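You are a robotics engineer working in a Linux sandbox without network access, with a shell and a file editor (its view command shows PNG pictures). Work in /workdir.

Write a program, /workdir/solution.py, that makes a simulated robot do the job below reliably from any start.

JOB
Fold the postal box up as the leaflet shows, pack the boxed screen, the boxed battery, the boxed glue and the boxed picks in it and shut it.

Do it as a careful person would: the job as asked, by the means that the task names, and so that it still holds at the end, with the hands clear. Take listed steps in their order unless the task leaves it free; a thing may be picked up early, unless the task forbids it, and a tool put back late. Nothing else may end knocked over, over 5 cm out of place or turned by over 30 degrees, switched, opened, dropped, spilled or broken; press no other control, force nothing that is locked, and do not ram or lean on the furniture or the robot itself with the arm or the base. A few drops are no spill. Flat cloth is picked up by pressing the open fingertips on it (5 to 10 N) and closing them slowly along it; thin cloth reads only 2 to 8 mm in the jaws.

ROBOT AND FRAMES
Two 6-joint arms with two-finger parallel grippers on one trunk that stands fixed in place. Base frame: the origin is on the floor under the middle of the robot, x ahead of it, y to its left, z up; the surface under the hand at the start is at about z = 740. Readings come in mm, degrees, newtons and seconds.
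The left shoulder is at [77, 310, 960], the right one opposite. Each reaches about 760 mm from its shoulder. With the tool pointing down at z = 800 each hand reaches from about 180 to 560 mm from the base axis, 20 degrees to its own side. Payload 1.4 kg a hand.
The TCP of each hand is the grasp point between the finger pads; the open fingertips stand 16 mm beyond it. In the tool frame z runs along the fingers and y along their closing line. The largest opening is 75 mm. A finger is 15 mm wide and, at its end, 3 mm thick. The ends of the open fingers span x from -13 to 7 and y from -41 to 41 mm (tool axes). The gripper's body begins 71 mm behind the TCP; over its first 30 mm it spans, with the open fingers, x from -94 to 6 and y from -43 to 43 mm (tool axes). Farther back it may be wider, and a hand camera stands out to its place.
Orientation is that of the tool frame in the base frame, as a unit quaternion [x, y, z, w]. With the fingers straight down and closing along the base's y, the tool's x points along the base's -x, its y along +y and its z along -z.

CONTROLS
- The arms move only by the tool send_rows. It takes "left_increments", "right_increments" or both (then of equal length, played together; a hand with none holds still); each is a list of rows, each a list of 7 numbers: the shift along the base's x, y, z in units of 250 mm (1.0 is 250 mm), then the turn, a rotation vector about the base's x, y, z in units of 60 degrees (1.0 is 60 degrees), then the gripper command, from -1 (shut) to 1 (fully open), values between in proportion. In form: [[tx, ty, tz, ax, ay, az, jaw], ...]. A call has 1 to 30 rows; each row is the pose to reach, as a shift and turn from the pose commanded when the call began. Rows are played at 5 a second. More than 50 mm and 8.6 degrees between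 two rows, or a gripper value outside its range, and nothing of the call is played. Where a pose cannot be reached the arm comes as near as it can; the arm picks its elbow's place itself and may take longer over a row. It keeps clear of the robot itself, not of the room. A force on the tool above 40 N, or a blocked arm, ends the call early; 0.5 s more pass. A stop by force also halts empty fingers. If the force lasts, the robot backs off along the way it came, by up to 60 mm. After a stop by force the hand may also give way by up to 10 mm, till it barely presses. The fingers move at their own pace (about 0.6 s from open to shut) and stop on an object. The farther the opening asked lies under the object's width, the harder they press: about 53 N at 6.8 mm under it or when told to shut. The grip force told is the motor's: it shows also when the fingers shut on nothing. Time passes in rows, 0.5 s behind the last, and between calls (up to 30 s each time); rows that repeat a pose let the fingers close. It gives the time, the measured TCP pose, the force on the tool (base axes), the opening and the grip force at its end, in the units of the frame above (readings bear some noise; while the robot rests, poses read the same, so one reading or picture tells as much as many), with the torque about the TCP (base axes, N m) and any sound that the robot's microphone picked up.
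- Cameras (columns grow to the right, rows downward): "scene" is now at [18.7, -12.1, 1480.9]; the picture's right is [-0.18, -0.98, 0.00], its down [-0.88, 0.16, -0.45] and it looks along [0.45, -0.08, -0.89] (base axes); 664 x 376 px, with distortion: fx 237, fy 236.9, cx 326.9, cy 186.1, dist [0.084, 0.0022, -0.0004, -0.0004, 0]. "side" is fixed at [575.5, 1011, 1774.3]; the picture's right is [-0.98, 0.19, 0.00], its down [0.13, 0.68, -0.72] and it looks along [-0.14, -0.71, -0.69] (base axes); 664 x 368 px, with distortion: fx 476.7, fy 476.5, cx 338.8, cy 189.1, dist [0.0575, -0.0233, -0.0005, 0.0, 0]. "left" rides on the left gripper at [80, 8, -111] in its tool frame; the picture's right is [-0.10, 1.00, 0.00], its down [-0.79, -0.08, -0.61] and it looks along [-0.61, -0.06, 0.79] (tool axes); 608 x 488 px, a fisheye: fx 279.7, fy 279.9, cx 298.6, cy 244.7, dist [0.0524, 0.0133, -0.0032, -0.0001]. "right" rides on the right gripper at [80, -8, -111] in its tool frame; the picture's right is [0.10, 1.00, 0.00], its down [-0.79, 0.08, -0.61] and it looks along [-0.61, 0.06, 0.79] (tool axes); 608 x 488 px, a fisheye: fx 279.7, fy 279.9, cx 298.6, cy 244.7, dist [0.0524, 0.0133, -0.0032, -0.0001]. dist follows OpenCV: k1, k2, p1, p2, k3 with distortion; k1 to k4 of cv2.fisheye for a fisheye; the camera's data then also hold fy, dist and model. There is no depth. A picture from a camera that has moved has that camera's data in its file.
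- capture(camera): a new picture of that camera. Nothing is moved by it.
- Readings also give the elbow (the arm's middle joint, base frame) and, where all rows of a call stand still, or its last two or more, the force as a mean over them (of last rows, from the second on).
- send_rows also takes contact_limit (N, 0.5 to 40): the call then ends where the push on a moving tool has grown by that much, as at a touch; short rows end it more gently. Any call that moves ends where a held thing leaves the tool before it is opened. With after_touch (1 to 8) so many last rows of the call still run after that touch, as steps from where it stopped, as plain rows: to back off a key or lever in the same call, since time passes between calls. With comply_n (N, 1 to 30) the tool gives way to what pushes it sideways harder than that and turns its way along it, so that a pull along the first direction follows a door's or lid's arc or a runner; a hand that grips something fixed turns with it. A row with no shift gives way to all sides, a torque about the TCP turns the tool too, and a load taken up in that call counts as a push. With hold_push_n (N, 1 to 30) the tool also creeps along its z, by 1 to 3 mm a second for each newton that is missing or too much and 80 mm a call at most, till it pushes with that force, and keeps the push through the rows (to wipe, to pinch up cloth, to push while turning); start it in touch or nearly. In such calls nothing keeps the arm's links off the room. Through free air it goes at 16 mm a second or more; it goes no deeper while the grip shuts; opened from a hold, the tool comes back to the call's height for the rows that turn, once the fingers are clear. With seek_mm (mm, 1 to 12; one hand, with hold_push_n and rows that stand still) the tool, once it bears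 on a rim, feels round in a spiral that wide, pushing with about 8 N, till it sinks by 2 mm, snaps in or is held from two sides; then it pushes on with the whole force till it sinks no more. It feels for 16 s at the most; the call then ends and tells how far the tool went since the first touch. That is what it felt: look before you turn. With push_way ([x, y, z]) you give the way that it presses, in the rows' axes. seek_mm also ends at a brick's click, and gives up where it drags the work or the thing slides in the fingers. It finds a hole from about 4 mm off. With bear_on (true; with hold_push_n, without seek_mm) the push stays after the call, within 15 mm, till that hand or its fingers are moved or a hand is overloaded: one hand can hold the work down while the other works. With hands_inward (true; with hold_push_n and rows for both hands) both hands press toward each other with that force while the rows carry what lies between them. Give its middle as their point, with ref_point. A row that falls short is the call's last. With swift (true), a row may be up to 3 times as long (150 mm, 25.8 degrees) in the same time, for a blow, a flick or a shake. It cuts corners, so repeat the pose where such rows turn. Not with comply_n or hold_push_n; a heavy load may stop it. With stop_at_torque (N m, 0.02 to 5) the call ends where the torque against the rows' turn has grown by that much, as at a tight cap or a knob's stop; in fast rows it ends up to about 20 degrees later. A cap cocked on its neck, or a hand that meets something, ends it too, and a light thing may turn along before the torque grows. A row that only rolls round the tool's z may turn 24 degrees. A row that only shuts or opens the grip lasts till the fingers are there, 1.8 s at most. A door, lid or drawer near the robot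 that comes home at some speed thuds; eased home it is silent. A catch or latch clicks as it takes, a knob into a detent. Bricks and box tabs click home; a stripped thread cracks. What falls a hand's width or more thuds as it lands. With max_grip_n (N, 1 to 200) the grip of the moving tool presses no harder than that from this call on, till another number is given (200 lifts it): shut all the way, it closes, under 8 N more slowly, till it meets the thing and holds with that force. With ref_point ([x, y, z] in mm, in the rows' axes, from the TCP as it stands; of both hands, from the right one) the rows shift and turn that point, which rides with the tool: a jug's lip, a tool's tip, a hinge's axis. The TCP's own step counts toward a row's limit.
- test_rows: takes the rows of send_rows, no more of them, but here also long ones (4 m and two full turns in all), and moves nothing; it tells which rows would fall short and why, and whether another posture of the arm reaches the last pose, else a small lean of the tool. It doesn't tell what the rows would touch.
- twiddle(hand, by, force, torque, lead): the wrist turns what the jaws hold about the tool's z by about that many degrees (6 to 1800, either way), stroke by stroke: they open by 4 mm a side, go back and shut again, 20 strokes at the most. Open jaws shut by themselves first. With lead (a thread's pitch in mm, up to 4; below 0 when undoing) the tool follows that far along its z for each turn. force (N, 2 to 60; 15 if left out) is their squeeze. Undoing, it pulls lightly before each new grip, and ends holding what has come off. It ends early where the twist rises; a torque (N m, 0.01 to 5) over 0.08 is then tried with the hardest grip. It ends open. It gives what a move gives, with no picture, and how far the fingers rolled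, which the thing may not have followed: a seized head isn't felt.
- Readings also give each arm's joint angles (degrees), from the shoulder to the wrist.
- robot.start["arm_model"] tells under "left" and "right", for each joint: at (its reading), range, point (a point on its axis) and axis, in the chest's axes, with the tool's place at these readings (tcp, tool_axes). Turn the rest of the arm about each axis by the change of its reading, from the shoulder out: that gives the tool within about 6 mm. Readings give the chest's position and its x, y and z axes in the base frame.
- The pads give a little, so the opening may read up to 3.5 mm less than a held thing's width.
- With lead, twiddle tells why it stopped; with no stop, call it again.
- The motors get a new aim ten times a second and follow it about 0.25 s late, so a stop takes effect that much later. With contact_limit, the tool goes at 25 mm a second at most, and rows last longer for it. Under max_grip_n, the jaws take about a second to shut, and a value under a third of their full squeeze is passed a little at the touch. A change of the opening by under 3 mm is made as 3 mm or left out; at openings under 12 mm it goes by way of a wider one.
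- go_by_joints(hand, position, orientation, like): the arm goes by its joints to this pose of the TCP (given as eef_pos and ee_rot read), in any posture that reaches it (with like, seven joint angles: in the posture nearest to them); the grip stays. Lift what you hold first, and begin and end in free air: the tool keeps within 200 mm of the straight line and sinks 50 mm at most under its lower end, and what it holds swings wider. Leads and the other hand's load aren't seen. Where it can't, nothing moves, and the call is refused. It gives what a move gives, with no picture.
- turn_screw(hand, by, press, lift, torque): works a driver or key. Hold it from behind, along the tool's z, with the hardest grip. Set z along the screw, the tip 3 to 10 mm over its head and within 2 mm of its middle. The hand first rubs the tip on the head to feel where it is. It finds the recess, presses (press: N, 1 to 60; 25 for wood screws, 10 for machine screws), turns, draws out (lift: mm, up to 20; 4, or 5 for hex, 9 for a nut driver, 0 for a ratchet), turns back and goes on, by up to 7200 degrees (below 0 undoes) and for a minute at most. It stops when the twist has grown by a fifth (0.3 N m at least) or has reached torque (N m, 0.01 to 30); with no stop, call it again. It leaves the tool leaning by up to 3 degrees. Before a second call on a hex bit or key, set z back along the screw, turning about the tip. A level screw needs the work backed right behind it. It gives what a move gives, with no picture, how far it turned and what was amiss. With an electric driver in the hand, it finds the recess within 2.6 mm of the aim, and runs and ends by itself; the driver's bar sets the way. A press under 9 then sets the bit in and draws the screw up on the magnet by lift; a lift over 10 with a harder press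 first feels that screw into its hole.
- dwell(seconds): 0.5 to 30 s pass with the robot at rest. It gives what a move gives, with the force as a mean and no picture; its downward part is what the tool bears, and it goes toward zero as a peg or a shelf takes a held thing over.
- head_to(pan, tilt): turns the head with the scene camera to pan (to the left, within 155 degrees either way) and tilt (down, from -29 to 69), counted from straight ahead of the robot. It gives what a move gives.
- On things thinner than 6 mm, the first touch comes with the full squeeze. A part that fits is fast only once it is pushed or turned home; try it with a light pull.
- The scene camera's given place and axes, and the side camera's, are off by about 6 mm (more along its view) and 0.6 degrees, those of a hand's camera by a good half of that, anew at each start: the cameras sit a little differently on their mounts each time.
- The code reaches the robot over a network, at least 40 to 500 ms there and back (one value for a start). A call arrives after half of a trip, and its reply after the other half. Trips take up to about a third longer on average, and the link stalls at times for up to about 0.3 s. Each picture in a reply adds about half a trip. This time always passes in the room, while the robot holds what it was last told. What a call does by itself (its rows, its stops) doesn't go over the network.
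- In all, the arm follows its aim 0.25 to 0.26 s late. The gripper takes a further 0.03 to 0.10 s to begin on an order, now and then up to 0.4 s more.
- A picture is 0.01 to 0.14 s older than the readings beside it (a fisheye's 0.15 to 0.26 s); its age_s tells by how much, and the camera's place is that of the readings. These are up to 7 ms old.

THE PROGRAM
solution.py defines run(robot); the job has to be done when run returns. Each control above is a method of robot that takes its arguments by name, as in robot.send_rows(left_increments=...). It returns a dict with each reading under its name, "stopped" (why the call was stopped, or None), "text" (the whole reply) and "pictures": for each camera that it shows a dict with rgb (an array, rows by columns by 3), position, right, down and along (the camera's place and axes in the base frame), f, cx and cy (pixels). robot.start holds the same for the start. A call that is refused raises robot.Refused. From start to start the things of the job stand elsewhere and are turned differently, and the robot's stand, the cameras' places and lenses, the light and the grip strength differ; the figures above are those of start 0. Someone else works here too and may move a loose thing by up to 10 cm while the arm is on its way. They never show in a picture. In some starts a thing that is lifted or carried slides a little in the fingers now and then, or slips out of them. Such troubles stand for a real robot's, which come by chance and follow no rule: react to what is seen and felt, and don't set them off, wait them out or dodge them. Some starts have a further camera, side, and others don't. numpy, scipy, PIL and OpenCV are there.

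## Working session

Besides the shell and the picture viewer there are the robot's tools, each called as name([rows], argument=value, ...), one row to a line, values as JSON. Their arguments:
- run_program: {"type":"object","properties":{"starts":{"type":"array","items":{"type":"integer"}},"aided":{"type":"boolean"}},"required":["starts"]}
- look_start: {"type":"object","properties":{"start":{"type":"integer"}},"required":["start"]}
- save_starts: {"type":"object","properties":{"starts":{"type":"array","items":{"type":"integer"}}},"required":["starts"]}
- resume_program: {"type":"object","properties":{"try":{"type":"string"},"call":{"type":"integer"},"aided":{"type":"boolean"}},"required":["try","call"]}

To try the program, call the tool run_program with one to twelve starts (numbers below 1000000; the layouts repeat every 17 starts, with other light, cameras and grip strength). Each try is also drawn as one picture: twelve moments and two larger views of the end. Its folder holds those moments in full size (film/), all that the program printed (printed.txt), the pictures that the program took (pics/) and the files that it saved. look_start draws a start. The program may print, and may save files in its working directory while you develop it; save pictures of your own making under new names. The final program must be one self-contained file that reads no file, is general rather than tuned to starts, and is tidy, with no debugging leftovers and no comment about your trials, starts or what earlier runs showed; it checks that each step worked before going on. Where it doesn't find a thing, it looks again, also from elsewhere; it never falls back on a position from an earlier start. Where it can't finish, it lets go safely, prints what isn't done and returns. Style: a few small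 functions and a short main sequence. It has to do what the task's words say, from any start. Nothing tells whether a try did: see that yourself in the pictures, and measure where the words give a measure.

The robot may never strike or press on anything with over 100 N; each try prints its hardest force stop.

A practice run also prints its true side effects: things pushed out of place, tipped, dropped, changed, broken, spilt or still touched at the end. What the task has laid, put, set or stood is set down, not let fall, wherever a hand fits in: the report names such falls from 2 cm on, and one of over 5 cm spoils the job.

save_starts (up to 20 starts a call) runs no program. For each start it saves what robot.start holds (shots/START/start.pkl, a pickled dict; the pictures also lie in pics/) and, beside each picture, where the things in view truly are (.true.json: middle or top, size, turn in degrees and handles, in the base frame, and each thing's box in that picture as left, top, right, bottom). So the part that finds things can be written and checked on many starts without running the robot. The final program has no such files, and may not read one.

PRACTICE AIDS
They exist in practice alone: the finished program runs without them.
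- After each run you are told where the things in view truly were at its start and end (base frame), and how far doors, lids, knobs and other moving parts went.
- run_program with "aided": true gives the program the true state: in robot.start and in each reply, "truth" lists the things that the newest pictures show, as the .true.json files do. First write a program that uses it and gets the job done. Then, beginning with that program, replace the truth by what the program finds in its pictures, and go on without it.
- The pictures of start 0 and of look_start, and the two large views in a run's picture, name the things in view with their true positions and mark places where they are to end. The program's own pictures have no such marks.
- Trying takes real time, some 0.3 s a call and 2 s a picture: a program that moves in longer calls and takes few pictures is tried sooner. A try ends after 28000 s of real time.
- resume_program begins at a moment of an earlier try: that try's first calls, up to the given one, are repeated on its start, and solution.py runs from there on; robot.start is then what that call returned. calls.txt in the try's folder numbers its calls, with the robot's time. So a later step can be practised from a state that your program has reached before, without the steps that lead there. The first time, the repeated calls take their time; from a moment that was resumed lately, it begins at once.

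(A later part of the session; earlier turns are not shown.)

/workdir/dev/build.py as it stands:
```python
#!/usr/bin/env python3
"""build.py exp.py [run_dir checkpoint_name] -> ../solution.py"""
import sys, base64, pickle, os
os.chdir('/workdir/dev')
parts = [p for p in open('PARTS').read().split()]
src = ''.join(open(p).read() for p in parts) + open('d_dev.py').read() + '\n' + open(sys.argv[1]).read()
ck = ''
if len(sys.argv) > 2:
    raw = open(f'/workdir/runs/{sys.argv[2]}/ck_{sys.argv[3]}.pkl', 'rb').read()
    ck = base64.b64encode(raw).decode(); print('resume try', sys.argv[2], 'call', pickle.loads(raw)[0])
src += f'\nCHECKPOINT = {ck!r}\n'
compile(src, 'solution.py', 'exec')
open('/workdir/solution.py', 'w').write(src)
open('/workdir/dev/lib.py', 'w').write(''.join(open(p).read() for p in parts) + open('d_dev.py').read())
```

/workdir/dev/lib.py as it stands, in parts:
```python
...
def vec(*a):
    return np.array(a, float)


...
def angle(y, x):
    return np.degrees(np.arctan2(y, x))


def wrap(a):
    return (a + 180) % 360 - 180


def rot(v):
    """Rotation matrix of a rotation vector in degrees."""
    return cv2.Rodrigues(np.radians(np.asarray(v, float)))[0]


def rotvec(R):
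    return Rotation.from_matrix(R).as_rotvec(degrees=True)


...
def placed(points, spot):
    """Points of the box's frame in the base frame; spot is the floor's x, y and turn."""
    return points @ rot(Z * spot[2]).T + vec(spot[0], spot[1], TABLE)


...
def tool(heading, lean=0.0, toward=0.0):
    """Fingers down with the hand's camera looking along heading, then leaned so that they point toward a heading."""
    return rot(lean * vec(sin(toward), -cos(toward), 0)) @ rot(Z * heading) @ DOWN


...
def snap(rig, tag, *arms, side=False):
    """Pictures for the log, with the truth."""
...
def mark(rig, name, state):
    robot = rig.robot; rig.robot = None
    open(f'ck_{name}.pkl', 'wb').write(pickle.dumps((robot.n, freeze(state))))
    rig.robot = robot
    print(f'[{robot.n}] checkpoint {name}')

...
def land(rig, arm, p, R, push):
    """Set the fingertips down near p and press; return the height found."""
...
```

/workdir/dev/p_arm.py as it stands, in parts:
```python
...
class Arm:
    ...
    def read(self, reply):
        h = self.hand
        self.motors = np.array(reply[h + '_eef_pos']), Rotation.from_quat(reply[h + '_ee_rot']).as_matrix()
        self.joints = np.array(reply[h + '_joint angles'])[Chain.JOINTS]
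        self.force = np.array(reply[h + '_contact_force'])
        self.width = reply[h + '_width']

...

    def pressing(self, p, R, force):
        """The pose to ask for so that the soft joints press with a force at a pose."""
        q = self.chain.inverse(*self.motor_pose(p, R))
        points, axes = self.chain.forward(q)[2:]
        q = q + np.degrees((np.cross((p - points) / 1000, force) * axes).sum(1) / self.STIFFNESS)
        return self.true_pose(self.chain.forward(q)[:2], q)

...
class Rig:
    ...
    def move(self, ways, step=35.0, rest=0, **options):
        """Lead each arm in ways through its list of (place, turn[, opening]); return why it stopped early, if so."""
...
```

resume_program(try="008_start3", call=37, aided=true)

```text
start 3: the program ran to its end; ended at 118 s after 25 calls; force stops 0; side effects: kit box is still touched; picture: runs/013_start3/film.png
truly, at the start (base frame, mm): postal box middle [392.0, 3.0, 741.0], turned -178.0 degrees; boxed screen middle [368.0, 476.0, 749.0], turned -108.0 degrees; postal box inside top [392.0, 1.0, 743.0], turned -178.0 degrees; boxed battery middle [463.0, 255.0, 749.0], turned -101.0 degrees; boxed glue middle [468.0, -470.0, 750.0], turned 94.0 degrees; boxed picks middle [319.0, -384.0, 748.0], turned 47.0 degrees; postal box right back ear middle [270.0, -106.0, 741.0], turned to 0.0 degrees (shut 90.0, open 0.0); postal box right lid wing middle [283.0, -210.0, 741.0], turned to 0.0 degrees (shut 90.0, open 0.0); postal box back wall middle [395.0, -103.0, 741.0], turned to -0.0 degrees (shut 90.0, open 0.0); postal box lid middle [399.0, -203.0, 741.0], turned to 0.0 degrees (shut 90.0, open 0.0); postal box right side middle [266.0, -1.0, 741.0], turned to 0.0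 degrees (shut 90.0, open 0.0); postal box lid flap middle [402.0, -299.0, 741.0], turned to 0.0 degrees (shut 90.0, open 0.0); postal box left lid wing middle [514.0, -202.0, 741.0], turned to 0.0 degrees (shut 90.0, open 0.0); postal box left back ear middle [521.0, -98.0, 741.0], turned to 0.0 degrees (shut 90.0, open 0.0); postal box right front ear middle [262.0, 106.0, 741.0], turned to -0.0 degrees (shut 90.0, open 0.0); postal box left side middle [517.0, 7.0, 741.0], turned to 0.0 degrees (shut 90.0, open 0.0)
truly, at the end (base frame, mm): postal box middle [397.0, 5.0, 741.0], turned 180.0 degrees; boxed screen middle [368.0, 476.0, 749.0], turned -108.0 degrees; postal box inside top [397.0, 3.0, 743.0], turned 180.0 degrees; boxed battery middle [463.0, 255.0, 749.0], turned -101.0 degrees; boxed glue middle [468.0, -470.0, 750.0], turned 94.0 degrees; boxed picks middle [319.0, -384.0, 748.0], turned 47.0 degrees; postal box back wall middle [396.0, -101.0, 741.0], turned to 0.0 degrees (shut 90.0, open 0.0); postal box right side middle [271.0, 6.0, 741.0], turned to 0.0 degrees (shut 90.0, open 0.0); postal box right front ear middle [271.0, 113.0, 742.0], turned to 0.0 degrees (shut 90.0, open 0.0); postal box left side middle [522.0, 5.0, 742.0], turned to 0.0 degrees (shut 90.0, open 0.0); postal box left back ear middle [522.0, -100.0, 742.0], turned to 0.0 degrees (shut 90.0, open 0.0); postal box front wall middle [397.0, 111.0, 742.0], turned to 0.0 degrees (shut 90.0, open 0.0); postal box right back ear middle [271.0, -100.0, 742.0], turned to 0.0 degrees (shut 90.0, open 0.0); postal box lid middle [396.0, -201.0, 742.0], turned to -0.0 degrees (shut 90.0, open 0.0); postal box wall top middle [397.0, 138.0, 742.0], turned to -0.0 degrees (shut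 90.0, open 0.0); postal box left front ear middle [522.0, 112.0, 742.0], turned to 0.1 degrees (shut 90.0, open 0.0)
truly, parts that move: postal box right back ear turns from 90 (shut) to 0 (open) degrees: 0 at the start, 0 to 0 on the way, 0 at the end; postal box right lid wing turns from 90 (shut) to 0 (open) degrees: 0 at the start, 0 to 0 on the way, 0 at the end; postal box back wall turns from 90 (shut) to 0 (open) degrees: -0 at the start, -0 to -0 on the way, 0 at the end; postal box lid turns from 90 (shut) to 0 (open) degrees: 0 at the start, 0 to 0 on the way, -0 at the end; postal box right side turns from 90 (shut) to 0 (open) degrees: 0 at the start, 0 to 0 on the way, 0 at the end; postal box lid flap turns from 90 (shut) to 0 (open) degrees: 0 at the start, 0 to 0 on the way, 0 at the end; postal box left lid wing turns from 90 (shut) to 0 (open) degrees: 0 at the start, 0 to 0 on the way, 0 at the end; postal box left back ear turns from 90 (shut) to 0 (open) degrees: 0 at the start, 0 to 0 on the way, 0 at the end
```

```bash
cd /workdir/dev && ./lg; python3 vw.py . 4 1.2 150,100,450,330 l40-70
```

```text
013_start3
   [40] stopped: stopped in row 5 (right hand): the force
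right land [-0.3 -2.6 -0.3] free 0.4 [-1.2 -0.9 14.2]
   [44] stopped: stopped in row 5 (left hand): the force 
left land [-0.7  0.6 -0.5] free -0.1 [-2.   1.1  6.3]
[46] checkpoint ready
[4.6 3.4 1.4] [-12.5   0.1   6.9]
[48] edge: box [393.0, 4.0, 741.0] -179 t0 
12 [36.9 -7.  10.8] [ 0.  -0.3 -0.8] [ 1.3 -1.2 29.5] [50] lift: box [397.0, 5.0, 741.0] 180 t0 
20 [36.  -7.2 11. ] [ 0.4 -0.7 -1.5] [ 0.4 -0.3 27.8] [52] lift: box [397.0, 5.0, 741.0] 180 t0 
30 [33.2 -6.9  7.7] [-0.6 -0.4 -0.5] [ 1.9 -1.1 29.3] [54] lift: box [397.0, 5.0, 741.0] 180 t0 
45 [24.2 -5.7  3.5] [-0.2  0.6 -0.6] [ 0.9 -1.1 28.2] [56] lift: box [397.0, 5.0, 741.0] 180 t0 
60 [11.9 -3.4 -0.1] [ 0.6  0.2 -0.6] [ 1.  -0.1 28. ] [58] lift: box [397.0, 5.0, 741.0] 180 t0 
[58] checkpoint lifted
[62] end: box [397.0, 5.0, 741.0] 180 t0 
7 (552, 1440, 3)
```

View /tmp/a.png

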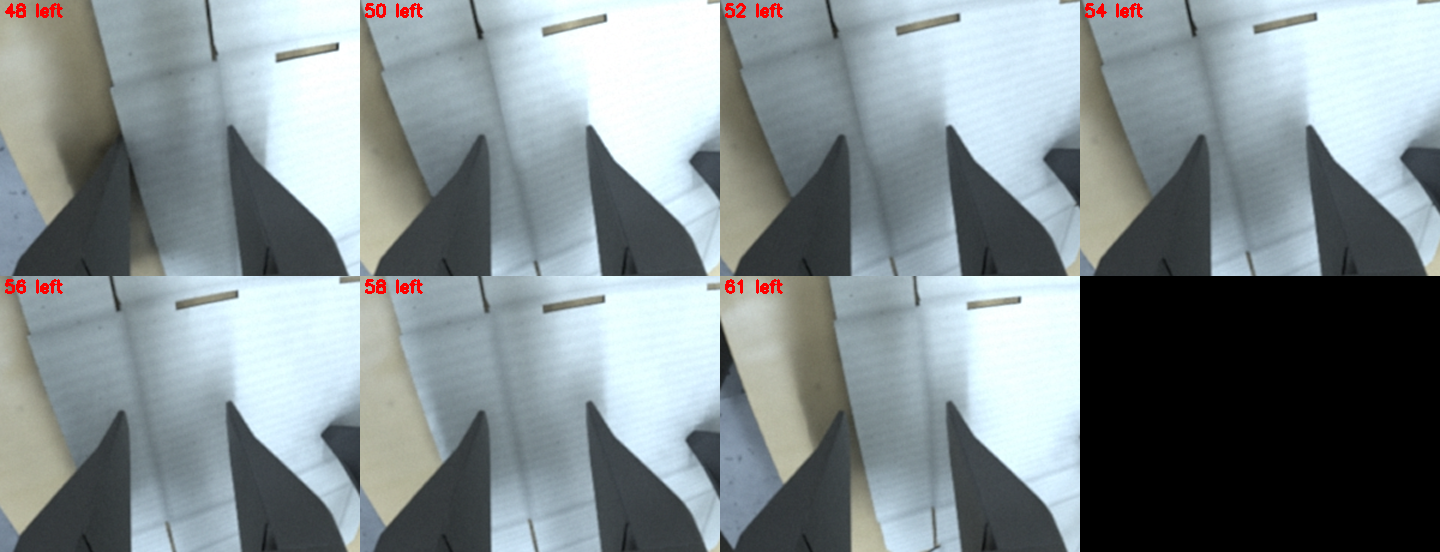

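```bash
cd /workdir/dev && python3 - <<'EOF'
s = open('p_arm.py').read()
s = s.replace('''    def pressing(self, p, R, force):
        """The pose to ask for so that the soft joints press with a force at a pose."""''', '''    def pressing(self, p, R, force, at=None):
        """The pose to ask for so that the soft joints press with a force at a pose."""
        at = p if at is None else at''')
s = s.replace("np.cross((p - points) / 1000, force)", "np.cross((at - points) / 1000, force)")
open('p_arm.py','w').write(s)
EOF
cat > e8.py <<'EOF'
def main(robot, state):
    rig, spot = state; rig.robot = robot
    L, Rr = rig.arms
    B = lambda *p: placed(vec(*p), spot)
    D = lambda *p: rot(Z * spot[2]) @ vec(*p)
    o = D(1, 0, 0); axis = np.cross(o, Z)
    R0 = tool(angle(o[1], o[0]) + 90)
    h = B(101.3 - 8, -10, 3)
    def pose(th, w, h):
        T = rot(axis * th)
        return h + T @ o * w / 2, T @ R0
    p, R = pose(-3.5, 68, h)
    rig.move({L: [(vec(300, 250, 900), tool(-45), 68), (p + Z * 40, R)]})
    z = land(rig, L, p, R, 5)
    h[2] += z - p[2]
    p, R = pose(-3.5, 68, h)
    rig.move({L: [L.pressing(p, R, -Z * 18, h)]}, rest=2)
    print(L.pose[0] - p, L.force, L.width); snap(rig, 'down', L)
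    mark(rig, 'ready', (rig, spot, h))
    p, R = pose(-3.5, 56, h)
    rig.move({L: [(*L.pressing(p, R, -Z * 18, h), 0)]}, rest=8, max_grip_n=8)
    print(L.pose[0] - p, L.force, L.width, robot.last['left_finger_force']); snap(rig, 'shut', L)
    w = L.width
    for th in (2, 8, 15, 25, 35, 45, 55):
        p, R = pose(th, w, h)
        rig.move({L: [L.pressing(p, R, -Z * 18, h)]}, step=5)
        print(th, L.pose[0] - p, L.force, L.width, robot.last['left_wrist_torque'], end=' '); snap(rig, 'lift', L)
    mark(rig, 'lifted', (rig, spot, h))
    rig.move({L: [(*L.goal, 75)]}, rest=4)
    snap(rig, 'open', L)
    rig.move({L: [(p + Z * 40, R)]})
    snap(rig, 'end', L, None, side=True)
EOF
python3 build.py e8.py 008_start3 cal
```

```text
resume try 008_start3 call 37
```

resume_program(try="008_start3", call=37, aided=true)

```text
start 3: the program ran to its end; ended at 109 s after 18 calls; force stops 0; side effects: kit box is still touched; picture: runs/014_start3/film.png
truly, at the start (base frame, mm): postal box middle [392.0, 3.0, 741.0], turned -178.0 degrees; boxed screen middle [368.0, 476.0, 749.0], turned -108.0 degrees; postal box inside top [392.0, 1.0, 743.0], turned -178.0 degrees; boxed battery middle [463.0, 255.0, 749.0], turned -101.0 degrees; boxed glue middle [468.0, -470.0, 750.0], turned 94.0 degrees; boxed picks middle [319.0, -384.0, 748.0], turned 47.0 degrees; postal box right back ear middle [270.0, -106.0, 741.0], turned to 0.0 degrees (shut 90.0, open 0.0); postal box right lid wing middle [283.0, -210.0, 741.0], turned to 0.0 degrees (shut 90.0, open 0.0); postal box back wall middle [395.0, -103.0, 741.0], turned to -0.0 degrees (shut 90.0, open 0.0); postal box lid middle [399.0, -203.0, 741.0], turned to 0.0 degrees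 (shut 90.0, open 0.0); postal box right side middle [266.0, -1.0, 741.0], turned to 0.0 degrees (shut 90.0, open 0.0); postal box lid flap middle [402.0, -299.0, 741.0], turned to 0.0 degrees (shut 90.0, open 0.0); postal box left lid wing middle [514.0, -202.0, 741.0], turned to 0.0 degrees (shut 90.0, open 0.0); postal box left back ear middle [521.0, -98.0, 741.0], turned to 0.0 degrees (shut 90.0, open 0.0); postal box right front ear middle [262.0, 106.0, 741.0], turned to -0.0 degrees (shut 90.0, open 0.0); postal box left side middle [517.0, 7.0, 741.0], turned to 0.0 degrees (shut 90.0, open 0.0)
truly, at the end (base frame, mm): postal box middle [385.0, 3.0, 741.0], turned -177.0 degrees; boxed screen middle [368.0, 476.0, 749.0], turned -108.0 degrees; postal box inside top [385.0, 1.0, 743.0], turned -177.0 degrees; boxed glue middle [468.0, -470.0, 750.0], turned 94.0 degrees; boxed picks middle [319.0, -384.0, 748.0], turned 47.0 degrees; postal box right side middle [259.0, -3.0, 742.0], turned to 0.0 degrees (shut 90.0, open 0.0); postal box right front ear middle [254.0, 104.0, 742.0], turned to 0.0 degrees (shut 90.0, open 0.0); postal box right back ear middle [264.0, -109.0, 742.0], turned to 0.0 degrees (shut 90.0, open 0.0); postal box front wall middle [379.0, 108.0, 742.0], turned to 0.0 degrees (shut 90.0, open 0.0); postal box back wall middle [390.0, -103.0, 741.0], turned to 0.0 degrees (shut 90.0, open 0.0); postal box wall top middle [378.0, 136.0, 742.0], turned to 0.0 degrees (shut 90.0, open 0.0); postal box inner wall middle [377.0, 163.0, 742.0], turned to 0.0 degrees (shut 90.0, open 0.0); postal box left side middle [510.0, 9.0, 742.0], turned to 0.0 degrees (shut 90.0, open 0.0); postal box right lid wing middle [279.0, -212.0, 742.0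], turned to 0.0 degrees (shut 90.0, open 0.0); postal box lid middle [395.0, -203.0, 741.0], turned to -0.0 degrees (shut 90.0, open 0.0); postal box left front ear middle [505.0, 116.0, 742.0], turned to 0.0 degrees (shut 90.0, open 0.0)
truly, parts that move: postal box right back ear turns from 90 (shut) to 0 (open) degrees: 0 at the start, 0 to 0 on the way, 0 at the end; postal box right lid wing turns from 90 (shut) to 0 (open) degrees: 0 at the start, 0 to 0 on the way, 0 at the end; postal box back wall turns from 90 (shut) to 0 (open) degrees: -0 at the start, -0 to -0 on the way, 0 at the end; postal box lid turns from 90 (shut) to 0 (open) degrees: 0 at the start, 0 to 0 on the way, -0 at the end; postal box right side turns from 90 (shut) to 0 (open) degrees: 0 at the start, 0 to 12.8 on the way, 0 at the end; postal box lid flap turns from 90 (shut) to 0 (open) degrees: 0 at the start, 0 to 0 on the way, 0 at the end; postal box left lid wing turns from 90 (shut) to 0 (open) degrees: 0 at the start, 0 to 0 on the way, 0 at the end; postal box left back ear turns from 90 (shut) to 0 (open) degrees: 0 at the start, 0 to 0 on the way, 0 at the end
```

```bash
cd /workdir/dev && ./lg; python3 vw.py . 4 1.0 130,100,470,330 l40-70
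```

```text
014_start3
   [40] stopped: stopped in row 5 (left hand): the force 
left land [-1.3  0.3 -0.9] free 1.5 [-1.  -0.1  6.9]
[-4.9 -0.9 -1.9] [ 0.8 -1.7 20.8] 69.1
[43] down: box [392.0, 3.0, 741.0] -178 t0 
[43] checkpoint ready
[-4.4  0.1 -1.9] [-1.4 -0.5 20.7] 49.8 13.2
[45] shut: box [390.0, 3.0, 742.0] -178 t0 
2 [-6.6 -0.1 -1.7] [-1.7 -1.9 22.6] 49.8 [0.11, -0.64, -0.05] [47] lift: box [390.0, 3.0, 741.0] -178 t0 Sr=7
8 [-6.2  0.2 -1.5] [-1.8 -0.9 17.9] 49.4 [0.09, -0.58, 0.0] [49] lift: box [390.0, 3.0, 741.0] -178 t0 Sr=13
15 [-0.7 -1.1 -4.2] [ 0.2  0.1 15.9] 31.7 [0.07, -0.21, 0.0] [51] lift: box [388.0, 3.0, 741.0] -178 t0 
25 [  6.4  -2.9 -11.6] [-1.1  2.1  5.1] 0.0 [0.02, 0.02, 0.0] [53] lift: box [384.0, 3.0, 741.0] -177 t0 
35 [  7.1  -2.7 -15.8] [-2.8  2.4  4.2] 0.0 [0.08, 0.07, 0.01] [55] lift: box [385.0, 3.0, 741.0] -177 t0 
Traceback (most recent call last):
  File "solution.py", line 573, in run
    main(tap, thaw(state))
    ~~~~^^^^^^^^^^^^^^^^^^
  File "solution.py", line 625, in main
    rig.move({L: [L.pressing(p, R, -Z * 18, h)]}, step=5)
                  ~~~~~~~~~~^^^^^^^^^^^^^^^^^^
  File "solution.py", line 182, in pressing
    q = self.chain.inverse(*self.motor_pose(p, R))
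                            ~~~~~~~~~~~~~~~^^^^^^
  File "solution.py", line 176, in motor_pose
    raise Halt(f'the {self.hand} hand cannot reach {np.round(p)}')
<run_path>.Halt: the left hand cannot reach [276.  12. 760.]
7 (460, 1360, 3)
```

View /tmp/a.png

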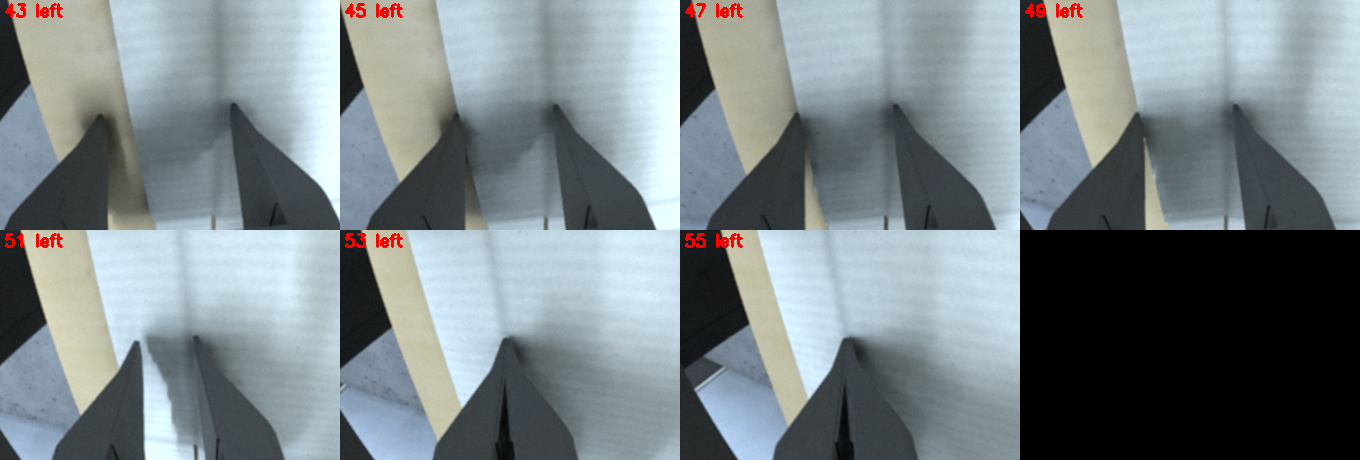

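```bash
cd /workdir/dev && cat > e9.py <<'EOF'
def main(robot, state):
    rig, spot, h = state; rig.robot = robot
    L, Rr = rig.arms
    B = lambda *p: placed(vec(*p), spot)
    D = lambda *p: rot(Z * spot[2]) @ vec(*p)
    o = D(1, 0, 0); axis = np.cross(o, Z)
    R0 = tool(angle(o[1], o[0]) + 90)
    def pose(th, w, h):
        T = rot(axis * th)
        return h + T @ o * w / 2, T @ R0
    p, R = pose(-3.5, 56, h)
    rig.move({L: [(*L.pressing(p, R, -Z * 25, h), 0)]}, rest=8, max_grip_n=18)
    print(L.pose[0] - p, L.force, L.width, robot.last['left_finger_force']); snap(rig, 'shut', L)
    w = L.width
    for th in (2, 8, 14, 20, 27, 34):
        p, R = pose(th, w, h)
        rig.move({L: [L.pressing(p, R, -Z * 22, h)]}, step=5)
        print(th, L.pose[0] - p, L.force, L.width, robot.last['left_finger_force'], robot.last['left_wrist_torque'], end=' '); snap(rig, 'lift', L)
        if L.width < 40: return
    mark(rig, 'lifted', (rig, spot, h))
    rig.move({L: [(*L.goal, 75)]}, rest=4)
    snap(rig, 'open', L)
    rig.move({L: [(p + Z * 40, R)]})
    snap(rig, 'end', L, None, side=True)
EOF
python3 build.py e9.py 014_start3 ready
```

```text
resume try 014_start3 call 43
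```

resume_program(try="014_start3", call=43, aided=true)

```text
start 3: the program ran to its end; ended at 105 s after 8 calls; force stops 0; side effects: kit box right side is still touched; picture: runs/015_start3/film.png
truly, at the start (base frame, mm): postal box middle [392.0, 3.0, 741.0], turned -178.0 degrees; boxed screen middle [368.0, 476.0, 749.0], turned -108.0 degrees; postal box inside top [392.0, 1.0, 743.0], turned -178.0 degrees; boxed battery middle [463.0, 255.0, 749.0], turned -101.0 degrees; boxed glue middle [468.0, -470.0, 750.0], turned 94.0 degrees; boxed picks middle [319.0, -384.0, 748.0], turned 47.0 degrees; postal box right back ear middle [270.0, -106.0, 741.0], turned to 0.0 degrees (shut 90.0, open 0.0); postal box right lid wing middle [283.0, -210.0, 741.0], turned to 0.0 degrees (shut 90.0, open 0.0); postal box back wall middle [395.0, -103.0, 741.0], turned to -0.0 degrees (shut 90.0, open 0.0); postal box lid middle [399.0, -203.0, 741.0], turned to 0.0 degrees (shut 90.0, open 0.0); postal box right side middle [266.0, -1.0, 741.0], turned to 0.0 degrees (shut 90.0, open 0.0); postal box lid flap middle [402.0, -299.0, 741.0], turned to 0.0 degrees (shut 90.0, open 0.0); postal box left lid wing middle [514.0, -202.0, 741.0], turned to 0.0 degrees (shut 90.0, open 0.0); postal box left back ear middle [521.0, -98.0, 741.0], turned to 0.0 degrees (shut 90.0, open 0.0); postal box right front ear middle [262.0, 106.0, 741.0], turned to -0.0 degrees (shut 90.0, open 0.0); postal box left side middle [517.0, 7.0, 741.0], turned to 0.0 degrees (shut 90.0, open 0.0)
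truly, at the end (base frame, mm): postal box middle [389.0, 3.0, 742.0], turned -178.0 degrees; boxed screen middle [368.0, 476.0, 749.0], turned -108.0 degrees; postal box inside top [389.0, 1.0, 743.0], turned -178.0 degrees; boxed battery middle [463.0, 255.0, 749.0], turned -101.0 degrees; boxed glue middle [468.0, -470.0, 750.0], turned 94.0 degrees; boxed picks middle [319.0, -384.0, 748.0], turned 47.0 degrees; postal box right side middle [264.0, -2.0, 743.0], turned to 3.3 degrees (shut 90.0, open 0.0); postal box right front ear middle [260.0, 106.0, 743.0], turned to -0.0 degrees (shut 90.0, open 0.0); postal box right back ear middle [268.0, -107.0, 743.0], turned to 0.0 degrees (shut 90.0, open 0.0); postal box front wall middle [385.0, 109.0, 742.0], turned to 0.0 degrees (shut 90.0, open 0.0); postal box back wall middle [393.0, -103.0, 742.0], turned to 0.0 degrees (shut 90.0, open 0.0); postal box wall top middle [384.0, 136.0, 742.0], turned to -0.0 degrees (shut 90.0, open 0.0); postal box inner wall middle [383.0, 163.0, 742.0], turned to -0.0 degrees (shut 90.0, open 0.0); postal box right lid wing middle [282.0, -211.0, 742.0], turned to 0.0 degrees (shut 90.0, open 0.0); postal box left side middle [515.0, 8.0, 742.0], turned to -0.0 degrees (shut 90.0, open 0.0); postal box lid middle [397.0, -203.0, 742.0], turned to -0.0 degrees (shut 90.0, open 0.0)
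truly, parts that move: postal box right back ear turns from 90 (shut) to 0 (open) degrees: 0 at the start, 0 to 0 on the way, 0 at the end; postal box right lid wing turns from 90 (shut) to 0 (open) degrees: 0 at the start, 0 to 0 on the way, 0 at the end; postal box back wall turns from 90 (shut) to 0 (open) degrees: -0 at the start, -0 to -0 on the way, 0 at the end; postal box lid turns from 90 (shut) to 0 (open) degrees: 0 at the start, 0 to 0 on the way, -0 at the end; postal box right side turns from 90 (shut) to 0 (open) degrees: 0 at the start, 0 to 13.1 on the way, 3.3 at the end; postal box lid flap turns from 90 (shut) to 0 (open) degrees: 0 at the start, 0 to 0 on the way, 0 at the end; postal box left lid wing turns from 90 (shut) to 0 (open) degrees: 0 at the start, 0 to 0 on the way, 0 at the end; postal box left back ear turns from 90 (shut) to 0 (open) degrees: 0 at the start, 0 to 0 on the way, 0 at the end
```

```bash
cd /workdir/dev && ./lg; python3 vw.py . 4 1.0 130,100,470,330 l40-70
```

```text
015_start3
[-4.1  0.9 -3.1] [-1.1 -1.4 25.4] 53.1 14.7
[45] shut: box [390.0, 3.0, 741.0] -178 t0 
2 [-4.  -0.2 -2.3] [-1.4 -0.9 23.8] 53.0 16.0 [0.12, -0.66, -0.05] [47] lift: box [390.0, 3.0, 741.0] -178 t0 Sr=6
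8 [-3.5 -0.3 -2.2] [-0.9 -0.9 20.9] 52.6 14.4 [0.08, -0.71, -0.07] [49] lift: box [390.0, 3.0, 741.0] -178 t0 Sr=13
14 [-2.1 -0.8 -3.6] [ 0.8 -1.1 21.1] 39.4 0.1 [0.09, -0.34, 0.02] [51] lift: box [390.0, 3.0, 741.0] -178 t0 Sr=3
4 (230, 1360, 3)
```

```bash
cd /workdir/dev && cat > e9.py <<'EOF'
def main(robot, state):
    rig, spot, h = state; rig.robot = robot
    L, Rr = rig.arms
    B = lambda *p: placed(vec(*p), spot)
    D = lambda *p: rot(Z * spot[2]) @ vec(*p)
    o = D(1, 0, 0); axis = np.cross(o, Z)
    R0 = tool(angle(o[1], o[0]) + 90)
    def pose(th, w, h):
        T = rot(axis * th)
        return h + T @ o * w / 2, T @ R0
    p, R = pose(-6, 56, h + Z * 1)
    rig.move({L: [(*L.pressing(p, R, -Z * 22, h + o * 15), 0)]}, rest=8, max_grip_n=18)
    print(L.pose[0] - p, rotvec(L.pose[1] @ R.T), L.force, L.width, robot.last['left_finger_force'], robot.last['left_wrist_torque']); 
    w = L.width
    for ths in ((-1, 6, 13, 20, 27, 34),):
        rig.move({L: [L.pressing(*pose(th, w, h), -Z * 20, h) for th in ths]}, step=8)
        print(ths, L.pose[0] - pose(ths[-1], w, h)[0], L.force, L.width, robot.last['left_finger_force'], robot.last['left_wrist_torque'], end=' '); snap(rig, 'lift', L)
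        if L.width < 40: return
    for k in range(2):
        print(L.width, end=' '); snap(rig, 'lift', L); robot.dwell(seconds=1)
    mark(rig, 'lifted', (rig, spot, h))
    rig.move({L: [(*L.goal, 75)]}, rest=4)
    snap(rig, 'open', L)
    rig.move({L: [(p + Z * 40, R)]})
    snap(rig, 'end', L, None, side=True)
EOF
python3 build.py e9.py 014_start3 ready
```

```text
resume try 014_start3 call 43
```

resume_program(try="014_start3", call=43, aided=true)

```text
start 3: the program ran to its end; ended at 101 s after 3 calls; force stops 0; side effects: kit box is still touched; kit box right side is still touched; picture: runs/016_start3/film.png
truly, at the start (base frame, mm): postal box middle [392.0, 3.0, 741.0], turned -178.0 degrees; boxed screen middle [368.0, 476.0, 749.0], turned -108.0 degrees; postal box inside top [392.0, 1.0, 743.0], turned -178.0 degrees; boxed battery middle [463.0, 255.0, 749.0], turned -101.0 degrees; boxed glue middle [468.0, -470.0, 750.0], turned 94.0 degrees; boxed picks middle [319.0, -384.0, 748.0], turned 47.0 degrees; postal box right back ear middle [270.0, -106.0, 741.0], turned to 0.0 degrees (shut 90.0, open 0.0); postal box right lid wing middle [283.0, -210.0, 741.0], turned to 0.0 degrees (shut 90.0, open 0.0); postal box back wall middle [395.0, -103.0, 741.0], turned to -0.0 degrees (shut 90.0, open 0.0); postal box lid middle [399.0, -203.0, 741.0], turned to 0.0 degrees (shut 90.0, open 0.0); postal box right side middle [266.0, -1.0, 741.0], turned to 0.0 degrees (shut 90.0, open 0.0); postal box lid flap middle [402.0, -299.0, 741.0], turned to 0.0 degrees (shut 90.0, open 0.0); postal box left lid wing middle [514.0, -202.0, 741.0], turned to 0.0 degrees (shut 90.0, open 0.0); postal box left back ear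 middle [521.0, -98.0, 741.0], turned to 0.0 degrees (shut 90.0, open 0.0); postal box right front ear middle [262.0, 106.0, 741.0], turned to -0.0 degrees (shut 90.0, open 0.0); postal box left side middle [517.0, 7.0, 741.0], turned to 0.0 degrees (shut 90.0, open 0.0)
truly, at the end (base frame, mm): postal box middle [385.0, 3.0, 741.0], turned -177.0 degrees; boxed screen middle [368.0, 476.0, 749.0], turned -108.0 degrees; postal box inside top [385.0, 2.0, 743.0], turned -177.0 degrees; boxed battery middle [463.0, 255.0, 749.0], turned -101.0 degrees; boxed glue middle [468.0, -470.0, 750.0], turned 94.0 degrees; boxed picks middle [319.0, -384.0, 748.0], turned 47.0 degrees; postal box right side middle [260.0, -3.0, 743.0], turned to 4.6 degrees (shut 90.0, open 0.0); postal box right front ear middle [255.0, 105.0, 743.0], turned to 0.0 degrees (shut 90.0, open 0.0); postal box right back ear middle [265.0, -108.0, 743.0], turned to 0.0 degrees (shut 90.0, open 0.0); postal box front wall middle [380.0, 109.0, 742.0], turned to 0.0 degrees (shut 90.0, open 0.0); postal box back wall middle [390.0, -102.0, 741.0], turned to -0.0 degrees (shut 90.0, open 0.0); postal box wall top middle [379.0, 136.0, 742.0], turned to 0.0 degrees (shut 90.0, open 0.0); postal box inner wall middle [378.0, 163.0, 742.0], turned to 0.0 degrees (shut 90.0, open 0.0); postal box right lid wing middle [280.0, -211.0, 742.0], turned to 0.0 degrees (shut 90.0, open 0.0); postal box left side middle [511.0, 9.0, 742.0], turned to 0.0 degrees (shut 90.0, open 0.0); postal box lid middle [395.0, -203.0, 741.0], turned to 0.0 degrees (shut 90.0, open 0.0)
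truly, parts that move: postal box right back ear turns from 90 (shut) to 0 (open) degrees: 0 at the start, 0 to 0 on the way, 0 at the end; postal box right lid wing turns from 90 (shut) to 0 (open) degrees: 0 at the start, 0 to 0 on the way, 0 at the end; postal box back wall turns from 90 (shut) to 0 (open) degrees: -0 at the start, -0 to -0 on the way, -0 at the end; postal box lid turns from 90 (shut) to 0 (open) degrees: 0 at the start, 0 to 0 on the way, 0 at the end; postal box right side turns from 90 (shut) to 0 (open) degrees: 0 at the start, 0 to 4.6 on the way, 4.6 at the end; postal box lid flap turns from 90 (shut) to 0 (open) degrees: 0 at the start, 0 to 0 on the way, 0 at the end; postal box left lid wing turns from 90 (shut) to 0 (open) degrees: 0 at the start, 0 to 0 on the way, 0 at the end; postal box left back ear turns from 90 (shut) to 0 (open) degrees: 0 at the start, 0 to 0 on the way, 0 at the end
```

```bash
cd /workdir/dev && ./lg; python3 vw.py . 4 1.0 130,100,470,330 l40-70
```

```text
016_start3
[-11.4   1.8  -2.9] [-0.   3.2  0.8] [-2.2 -1.8 25. ] 50.9 14.9 [0.11, -0.16, 0.03]
(-1, 6, 13, 20, 27, 34) [-2.7 -0.7 -8.7] [-4.2  3.   8.6] 25.6 0.0 [0.02, 0.04, 0.01] [46] lift: box [386.0, 4.0, 741.0] -177 t0 Sr=5
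1 (230, 1360, 3)
```

```bash
cd /workdir/dev && python3 -c "import mujoco" 2>&1 | tail -1; cat > e10.py <<'EOF'
def main(robot, state):
    rig, spot = state; rig.robot = robot
    L, Rr = rig.arms
    B = lambda *p: placed(vec(*p), spot)
    D = lambda *p: rot(Z * spot[2]) @ vec(*p)
    # friction on the table
    p, R = vec(440, -385, 740), tool(60, 0, 70)
    rig.move({Rr: [(vec(300, -280, 900), tool(45), 0), (p + Z * 40, R)]})
    p[2] = land(rig, Rr, p, R, 5)
    for d in (20, 40, 60, 80):
        rig.move({Rr: [Rr.pressing(p + Y * d, R, -Z * 6)]}, step=8, rest=2); print('table', d, Rr.pose[0] - p, Rr.force)
    rig.move({Rr: [(Rr.pose[0] + Z * 50, R), (vec(300, -300, 900), tool(45))]})
    o = D(1, 0, 0); axis = np.cross(o, Z)
    R0 = tool(angle(o[1], o[0]) + 90)
    def pose(th, w, h):
        T = rot(axis * th)
        return h + T @ o * w / 2, T @ R0
    h = B(101.3 - 9, -10, 3)
    p, R = pose(-3, 61, h)
    rig.move({L: [(vec(300, 250, 900), tool(-45), 61), (p + Z * 40, R)]})
    z = land(rig, L, p, R, 5)
    h[2] += z - p[2]
    p, R = pose(-3, 61, h)
    rig.move({L: [L.pressing(p, R, -Z * 20)]}, rest=2)
    print(L.pose[0] - p, rotvec(L.pose[1] @ R.T), L.force, L.width, robot.last['left_wrist_torque']); snap(rig, 'down', L)
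    mark(rig, 'ready', (rig, spot, h))
    for top in (6, 10, 14, 20, 28):
        p, R = pose(-3, 61, h)
        rig.move({L: [(*L.pressing(p, R, -Z * 20), 0)]}, rest=6, max_grip_n=14)
        print(L.pose[0] - p, rotvec(L.pose[1] @ R.T), L.force, L.width, robot.last['left_finger_force'], robot.last['left_wrist_torque'], end=' '); snap(rig, 'shut', L)
        w = L.width
        h1 = p - o * w / 2; h1[2] = h[2]
        rig.move({L: [L.pressing(*pose(th, w, h1), -Z * 18, h1) for th in (0, top)]}, step=5)
        print(top, L.pose[0] - pose(top, w, h1)[0], L.force, L.width, robot.last['left_finger_force'], robot.last['left_wrist_torque'], end=' '); snap(rig, 'lift', L)
        rig.move({L: [(*L.goal, w + 8)]}, rest=3)
        snap(rig, 'open', L)
        rig.move({L: [(*L.pressing(p, R, -Z * 20), 61)]}, step=5)
EOF
python3 build.py e10.py 008_start3 cal
```

```text
resume try 008_start3 call 37
```

resume_program(try="008_start3", call=37, aided=true)

```text
start 3: the program ran to its end; ended at 190 s after 50 calls; force stops 0; side effects: kit box is still touched; kit box right side is still touched; picture: runs/017_start3/film.png
truly, at the start (base frame, mm): postal box middle [392.0, 3.0, 741.0], turned -178.0 degrees; boxed screen middle [368.0, 476.0, 749.0], turned -108.0 degrees; postal box inside top [392.0, 1.0, 743.0], turned -178.0 degrees; boxed battery middle [463.0, 255.0, 749.0], turned -101.0 degrees; boxed glue middle [468.0, -470.0, 750.0], turned 94.0 degrees; boxed picks middle [319.0, -384.0, 748.0], turned 47.0 degrees; postal box right back ear middle [270.0, -106.0, 741.0], turned to 0.0 degrees (shut 90.0, open 0.0); postal box right lid wing middle [283.0, -210.0, 741.0], turned to 0.0 degrees (shut 90.0, open 0.0); postal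 box back wall middle [395.0, -103.0, 741.0], turned to -0.0 degrees (shut 90.0, open 0.0); postal box lid middle [399.0, -203.0, 741.0], turned to 0.0 degrees (shut 90.0, open 0.0); postal box right side middle [266.0, -1.0, 741.0], turned to 0.0 degrees (shut 90.0, open 0.0); postal box lid flap middle [402.0, -299.0, 741.0], turned to 0.0 degrees (shut 90.0, open 0.0); postal box left lid wing middle [514.0, -202.0, 741.0], turned to 0.0 degrees (shut 90.0, open 0.0); postal box left back ear middle [521.0, -98.0, 741.0], turned to 0.0 degrees (shut 90.0, open 0.0); postal box right front ear middle [262.0, 106.0, 741.0], turned to -0.0 degrees (shut 90.0, open 0.0); postal box left side middle [517.0, 7.0, 741.0], turned to 0.0 degrees (shut 90.0, open 0.0)
truly, at the end (base frame, mm): postal box middle [387.0, 8.0, 742.0], turned -177.0 degrees; boxed screen middle [368.0, 476.0, 749.0], turned -108.0 degrees; postal box inside top [387.0, 7.0, 743.0], turned -177.0 degrees; boxed glue middle [468.0, -470.0, 750.0], turned 94.0 degrees; boxed picks middle [319.0, -384.0, 748.0], turned 47.0 degrees; postal box right side middle [262.0, 3.0, 747.0], turned to 13.6 degrees (shut 90.0, open 0.0); postal box right front ear middle [257.0, 110.0, 747.0], turned to 0.0 degrees (shut 90.0, open 0.0); postal box right back ear middle [267.0, -102.0, 747.0], turned to 0.0 degrees (shut 90.0, open 0.0); postal box front wall middle [382.0, 114.0, 742.0], turned to 0.0 degrees (shut 90.0, open 0.0); postal box back wall middle [391.0, -97.0, 742.0], turned to 0.0 degrees (shut 90.0, open 0.0); postal box wall top middle [381.0, 141.0, 742.0], turned to 0.0 degrees (shut 90.0, open 0.0); postal box lid flap middle [400.0, -294.0, 742.0], turned to 0.0 degrees (shut 90.0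, open 0.0); postal box right lid wing middle [281.0, -206.0, 742.0], turned to 0.0 degrees (shut 90.0, open 0.0); postal box inner wall middle [379.0, 168.0, 742.0], turned to 0.0 degrees (shut 90.0, open 0.0); postal box lid middle [396.0, -198.0, 742.0], turned to -0.0 degrees (shut 90.0, open 0.0); postal box left side middle [512.0, 14.0, 742.0], turned to 0.0 degrees (shut 90.0, open 0.0)
truly, parts that move: postal box right back ear turns from 90 (shut) to 0 (open) degrees: 0 at the start, 0 to 0 on the way, 0 at the end; postal box right lid wing turns from 90 (shut) to 0 (open) degrees: 0 at the start, 0 to 0 on the way, 0 at the end; postal box back wall turns from 90 (shut) to 0 (open) degrees: -0 at the start, -0 to -0 on the way, 0 at the end; postal box lid turns from 90 (shut) to 0 (open) degrees: 0 at the start, 0 to 0 on the way, -0 at the end; postal box right side turns from 90 (shut) to 0 (open) degrees: 0 at the start, 0 to 38.7 on the way, 13.6 at the end; postal box lid flap turns from 90 (shut) to 0 (open) degrees: 0 at the start, 0 to 0 on the way, 0 at the end; postal box left lid wing turns from 90 (shut) to 0 (open) degrees: 0 at the start, 0 to 0 on the way, 0 at the end; postal box left back ear turns from 90 (shut) to 0 (open) degrees: 0 at the start, 0 to 0 on the way, 0 at the end
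```

```bash
cd /workdir/dev && ./lg; python3 vw.py . 6 0.9 160,130,440,300 l40-90
```

```text
017_start3
   [40] stopped: stopped in row 5 (right hand): the force
right land [-0.6  0.   0.6] free -0.3 [ 1.4 -0.1  8.7]
table 20 [-0.2  7.9  0.5] [-0.8 -3.9  4.7]
table 40 [-0.1 27.5  0.3] [ 0.9 -3.7  4.9]
table 60 [-0.5 46.5  0.4] [ 0.7 -3.   5.1]
table 80 [-0.7 67.7  0.4] [ 1.3 -5.   5.8]
   [49] stopped: stopped in row 6 (left hand): the force 
left land [-0.5  0.2 -1.5] free 0.5 [-1.9 -0.1  8.6]
[-3.   0.1 -1.8] [-0.1  0.5 -0. ] [ 1.  -1.9 23.3] 60.0 [0.08, 0.31, -0.01]
[52] down: box [391.0, 8.0, 741.0] -178 t0 
[52] checkpoint ready
[-1.3 -0.1 -1.6] [-0.2  0.2  0.1] [-1.4  1.  22. ] 54.4 10.9 [0.03, -0.3, 0.0] [54] shut: box [389.0, 8.0, 741.0] -178 t0 
6 [-0.9 -0.2 -1.8] [-0.7 -0.7 17.5] 54.1 8.8 [0.1, -0.61, -0.01] [56] lift: box [389.0, 8.0, 741.0] -178 t0 Sr=10
[58] open: box [389.0, 8.0, 741.0] -178 t0 
[-2.1  0.2 -1.6] [-0.2  0.2  0.2] [-0.2 -1.9 22. ] 53.8 13.5 [0.11, -0.33, 0.0] [61] shut: box [389.0, 8.0, 741.0] -178 t0 
10 [-1.3 -0.1 -1.8] [-0.9 -1.7 19. ] 53.1 10.6 [0.08, -0.67, 0.01] [63] lift: box [389.0, 8.0, 741.0] -178 t0 Sr=15
[65] open: box [389.0, 8.0, 741.0] -178 t0 
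[-2.7  0.1 -1.5] [-0.3  0.2  0.3] [-2.1 -1.8 21.4] 53.3 13.9 [0.1, -0.52, -0.07] [68] shut: box [388.0, 8.0, 741.0] -178 t0 
14 [-1.4 -0.2 -1.8] [-0.3 -0.3 18.2] 52.5 8.8 [0.08, -0.62, 0.02] [70] lift: box [388.0, 8.0, 741.0] -178 t0 Sr=19
[72] open: box [388.0, 8.0, 741.0] -178 t0 Sr=4
[-2.8  0.2 -1.9] [-0.1  0.2  0.3] [-1.6 -1.1 23.4] 52.6 14.2 [0.03, -0.52, -0.01] [75] shut: box [388.0, 8.0, 741.0] -178 t0 Sr=4
20 [ 1.3 -1.5 -4.4] [ 2.3 -0.9 15.7] 34.6 0.0 [0.06, -0.12, 0.0] [77] lift: box [388.0, 8.0, 741.0] -178 t0 Sr=7
[79] open: box [386.0, 8.0, 741.0] -177 t0 Sr=7
[-7.  -1.  -1.2] [-0.4  1.3  0.3] [-2.8 -0.9 24.9] 46.6 14.0 [0.12, -0.46, 0.04] [82] shut: box [386.0, 8.0, 742.0] -177 t0 Sr=6
28 [-4.5 -0.9 -1.6] [-2.5 -0.9 15.9] 44.5 11.0 [0.07, -0.3, 0.05] [84] lift: box [387.0, 8.0, 741.0] -177 t0 Sr=39
[86] open: box [387.0, 8.0, 741.0] -177 t0 Sr=16
16 (459, 1512, 3)
```

View /tmp/a.png

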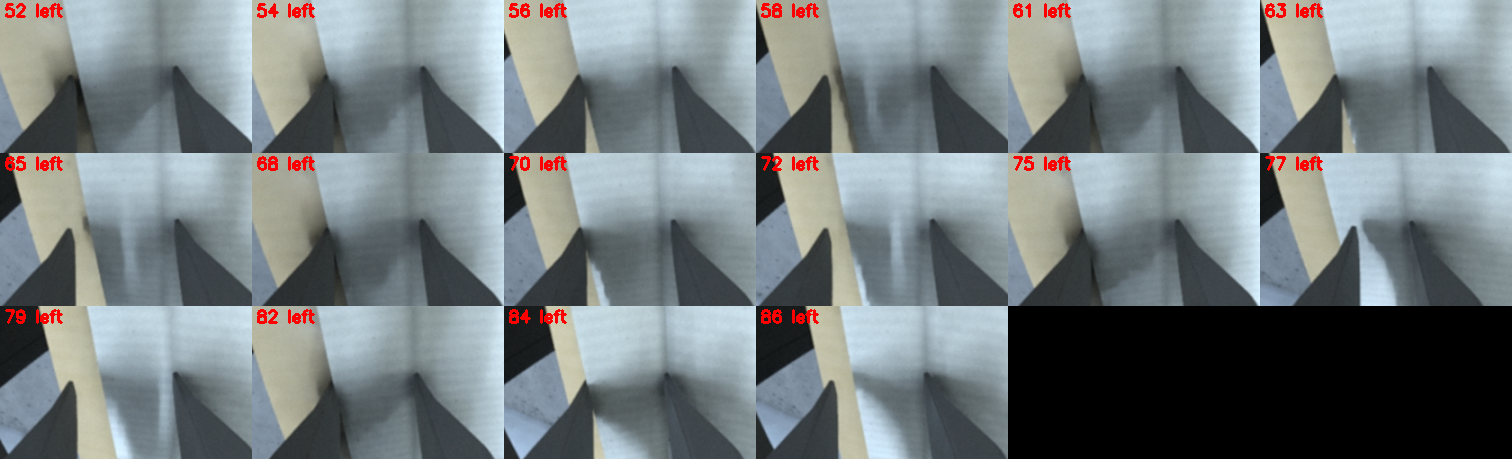

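```bash
cd /workdir/dev
cat > e11.py <<'EOF'
def wall(rig, arm, spot, sx, v, plan):
    B = lambda *p: placed(vec(*p), spot)
    o = rot(Z * spot[2]) @ vec(sx, 0, 0); axis = np.cross(o, Z)
    head = wrap(angle(o[1], o[0]) + 90)
    if head * arm.side > 0: head = wrap(head + 180)
    R0 = tool(head)
    rep = lambda: (arm.force, arm.width, rig.robot.last[arm.hand + '_finger_force'], rig.robot.last[arm.hand + '_wrist_torque'])
    def pose(th, w):
        T = rot(axis * th)
        return h + T @ o * w / 2, T @ R0
    def go(*steps, push=20, **kw):
        rig.move({arm: [(*arm.pressing(*pose(th, w), -Z * push, h), max(0, w - s)) for th, w, s in steps]}, step=8, **kw)
    h = B(sx * (101.3 - 8), v, 3)
    p, R = pose(-3, 62)
    rig.move({arm: [(p + Z * 90, R, 62), (p + Z * 40, R)]})
    h[2] += land(rig, arm, p, R, 5) - p[2]
    p, R = pose(-3, 62)
    rig.move({arm: [arm.pressing(p, R, -Z * 22)]})
    rig.move({arm: [(*arm.goal, 0)]}, rest=5, max_grip_n=16)
    print(*rep(), end=' '); snap(rig, 'shut', arm)
    h += o * (62 - arm.width) / 2
    for k, top in enumerate(plan):
        w = arm.width
        go((0, w, 8), (top, w, 8))
        print(top, arm.pose[0] - pose(top, w)[0], *rep(), end=' '); snap(rig, 'lift', arm)
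        go((top, 64, 0), (top, 64, 0), (top, 64, 0), (0, 62, 0))
        snap(rig, 'open', arm)
        go((0, w - 6, 8), rest=3)
        while arm.width > 6 and rig.robot.last[arm.hand + '_finger_force'] < 6:
            go((0, max(3, arm.width - 10), 8), rest=3)
        print(arm.pose[0] - pose(0, arm.width)[0], *rep(), end=' '); snap(rig, 'shut', arm)
        if arm.width < 8: break
    for top in (0, 10, 20, 28):
        go((0, 3, 3), (0, 3, 3), (top, 3, 3), push=8)
        print(top, *rep(), end=' '); snap(rig, 'over', arm)
        go((top, 40, 0), (0, 40, 0), push=8)
        snap(rig, 'open', arm)
    rig.move({arm: [(h + Z * 70 + o * 10, R0)]})
    for t in (2, 10, 30):
        rig.robot.dwell(seconds=t); snap(rig, 'wait', arm)

def main(robot, state):
    rig, spot = state; rig.robot = robot
    L, Rr = rig.arms
    rig.move({L: [(vec(300, 250, 900), tool(-45), 62)]})
    wall(rig, L, spot, 1, -10, (18, 35, 35, 35))
    mark(rig, 'near', (rig, spot))
    snap(rig, 'end', None, side=True)
EOF
python3 build.py e11.py 008_start3 cal
```

```text
resume try 008_start3 call 37
```

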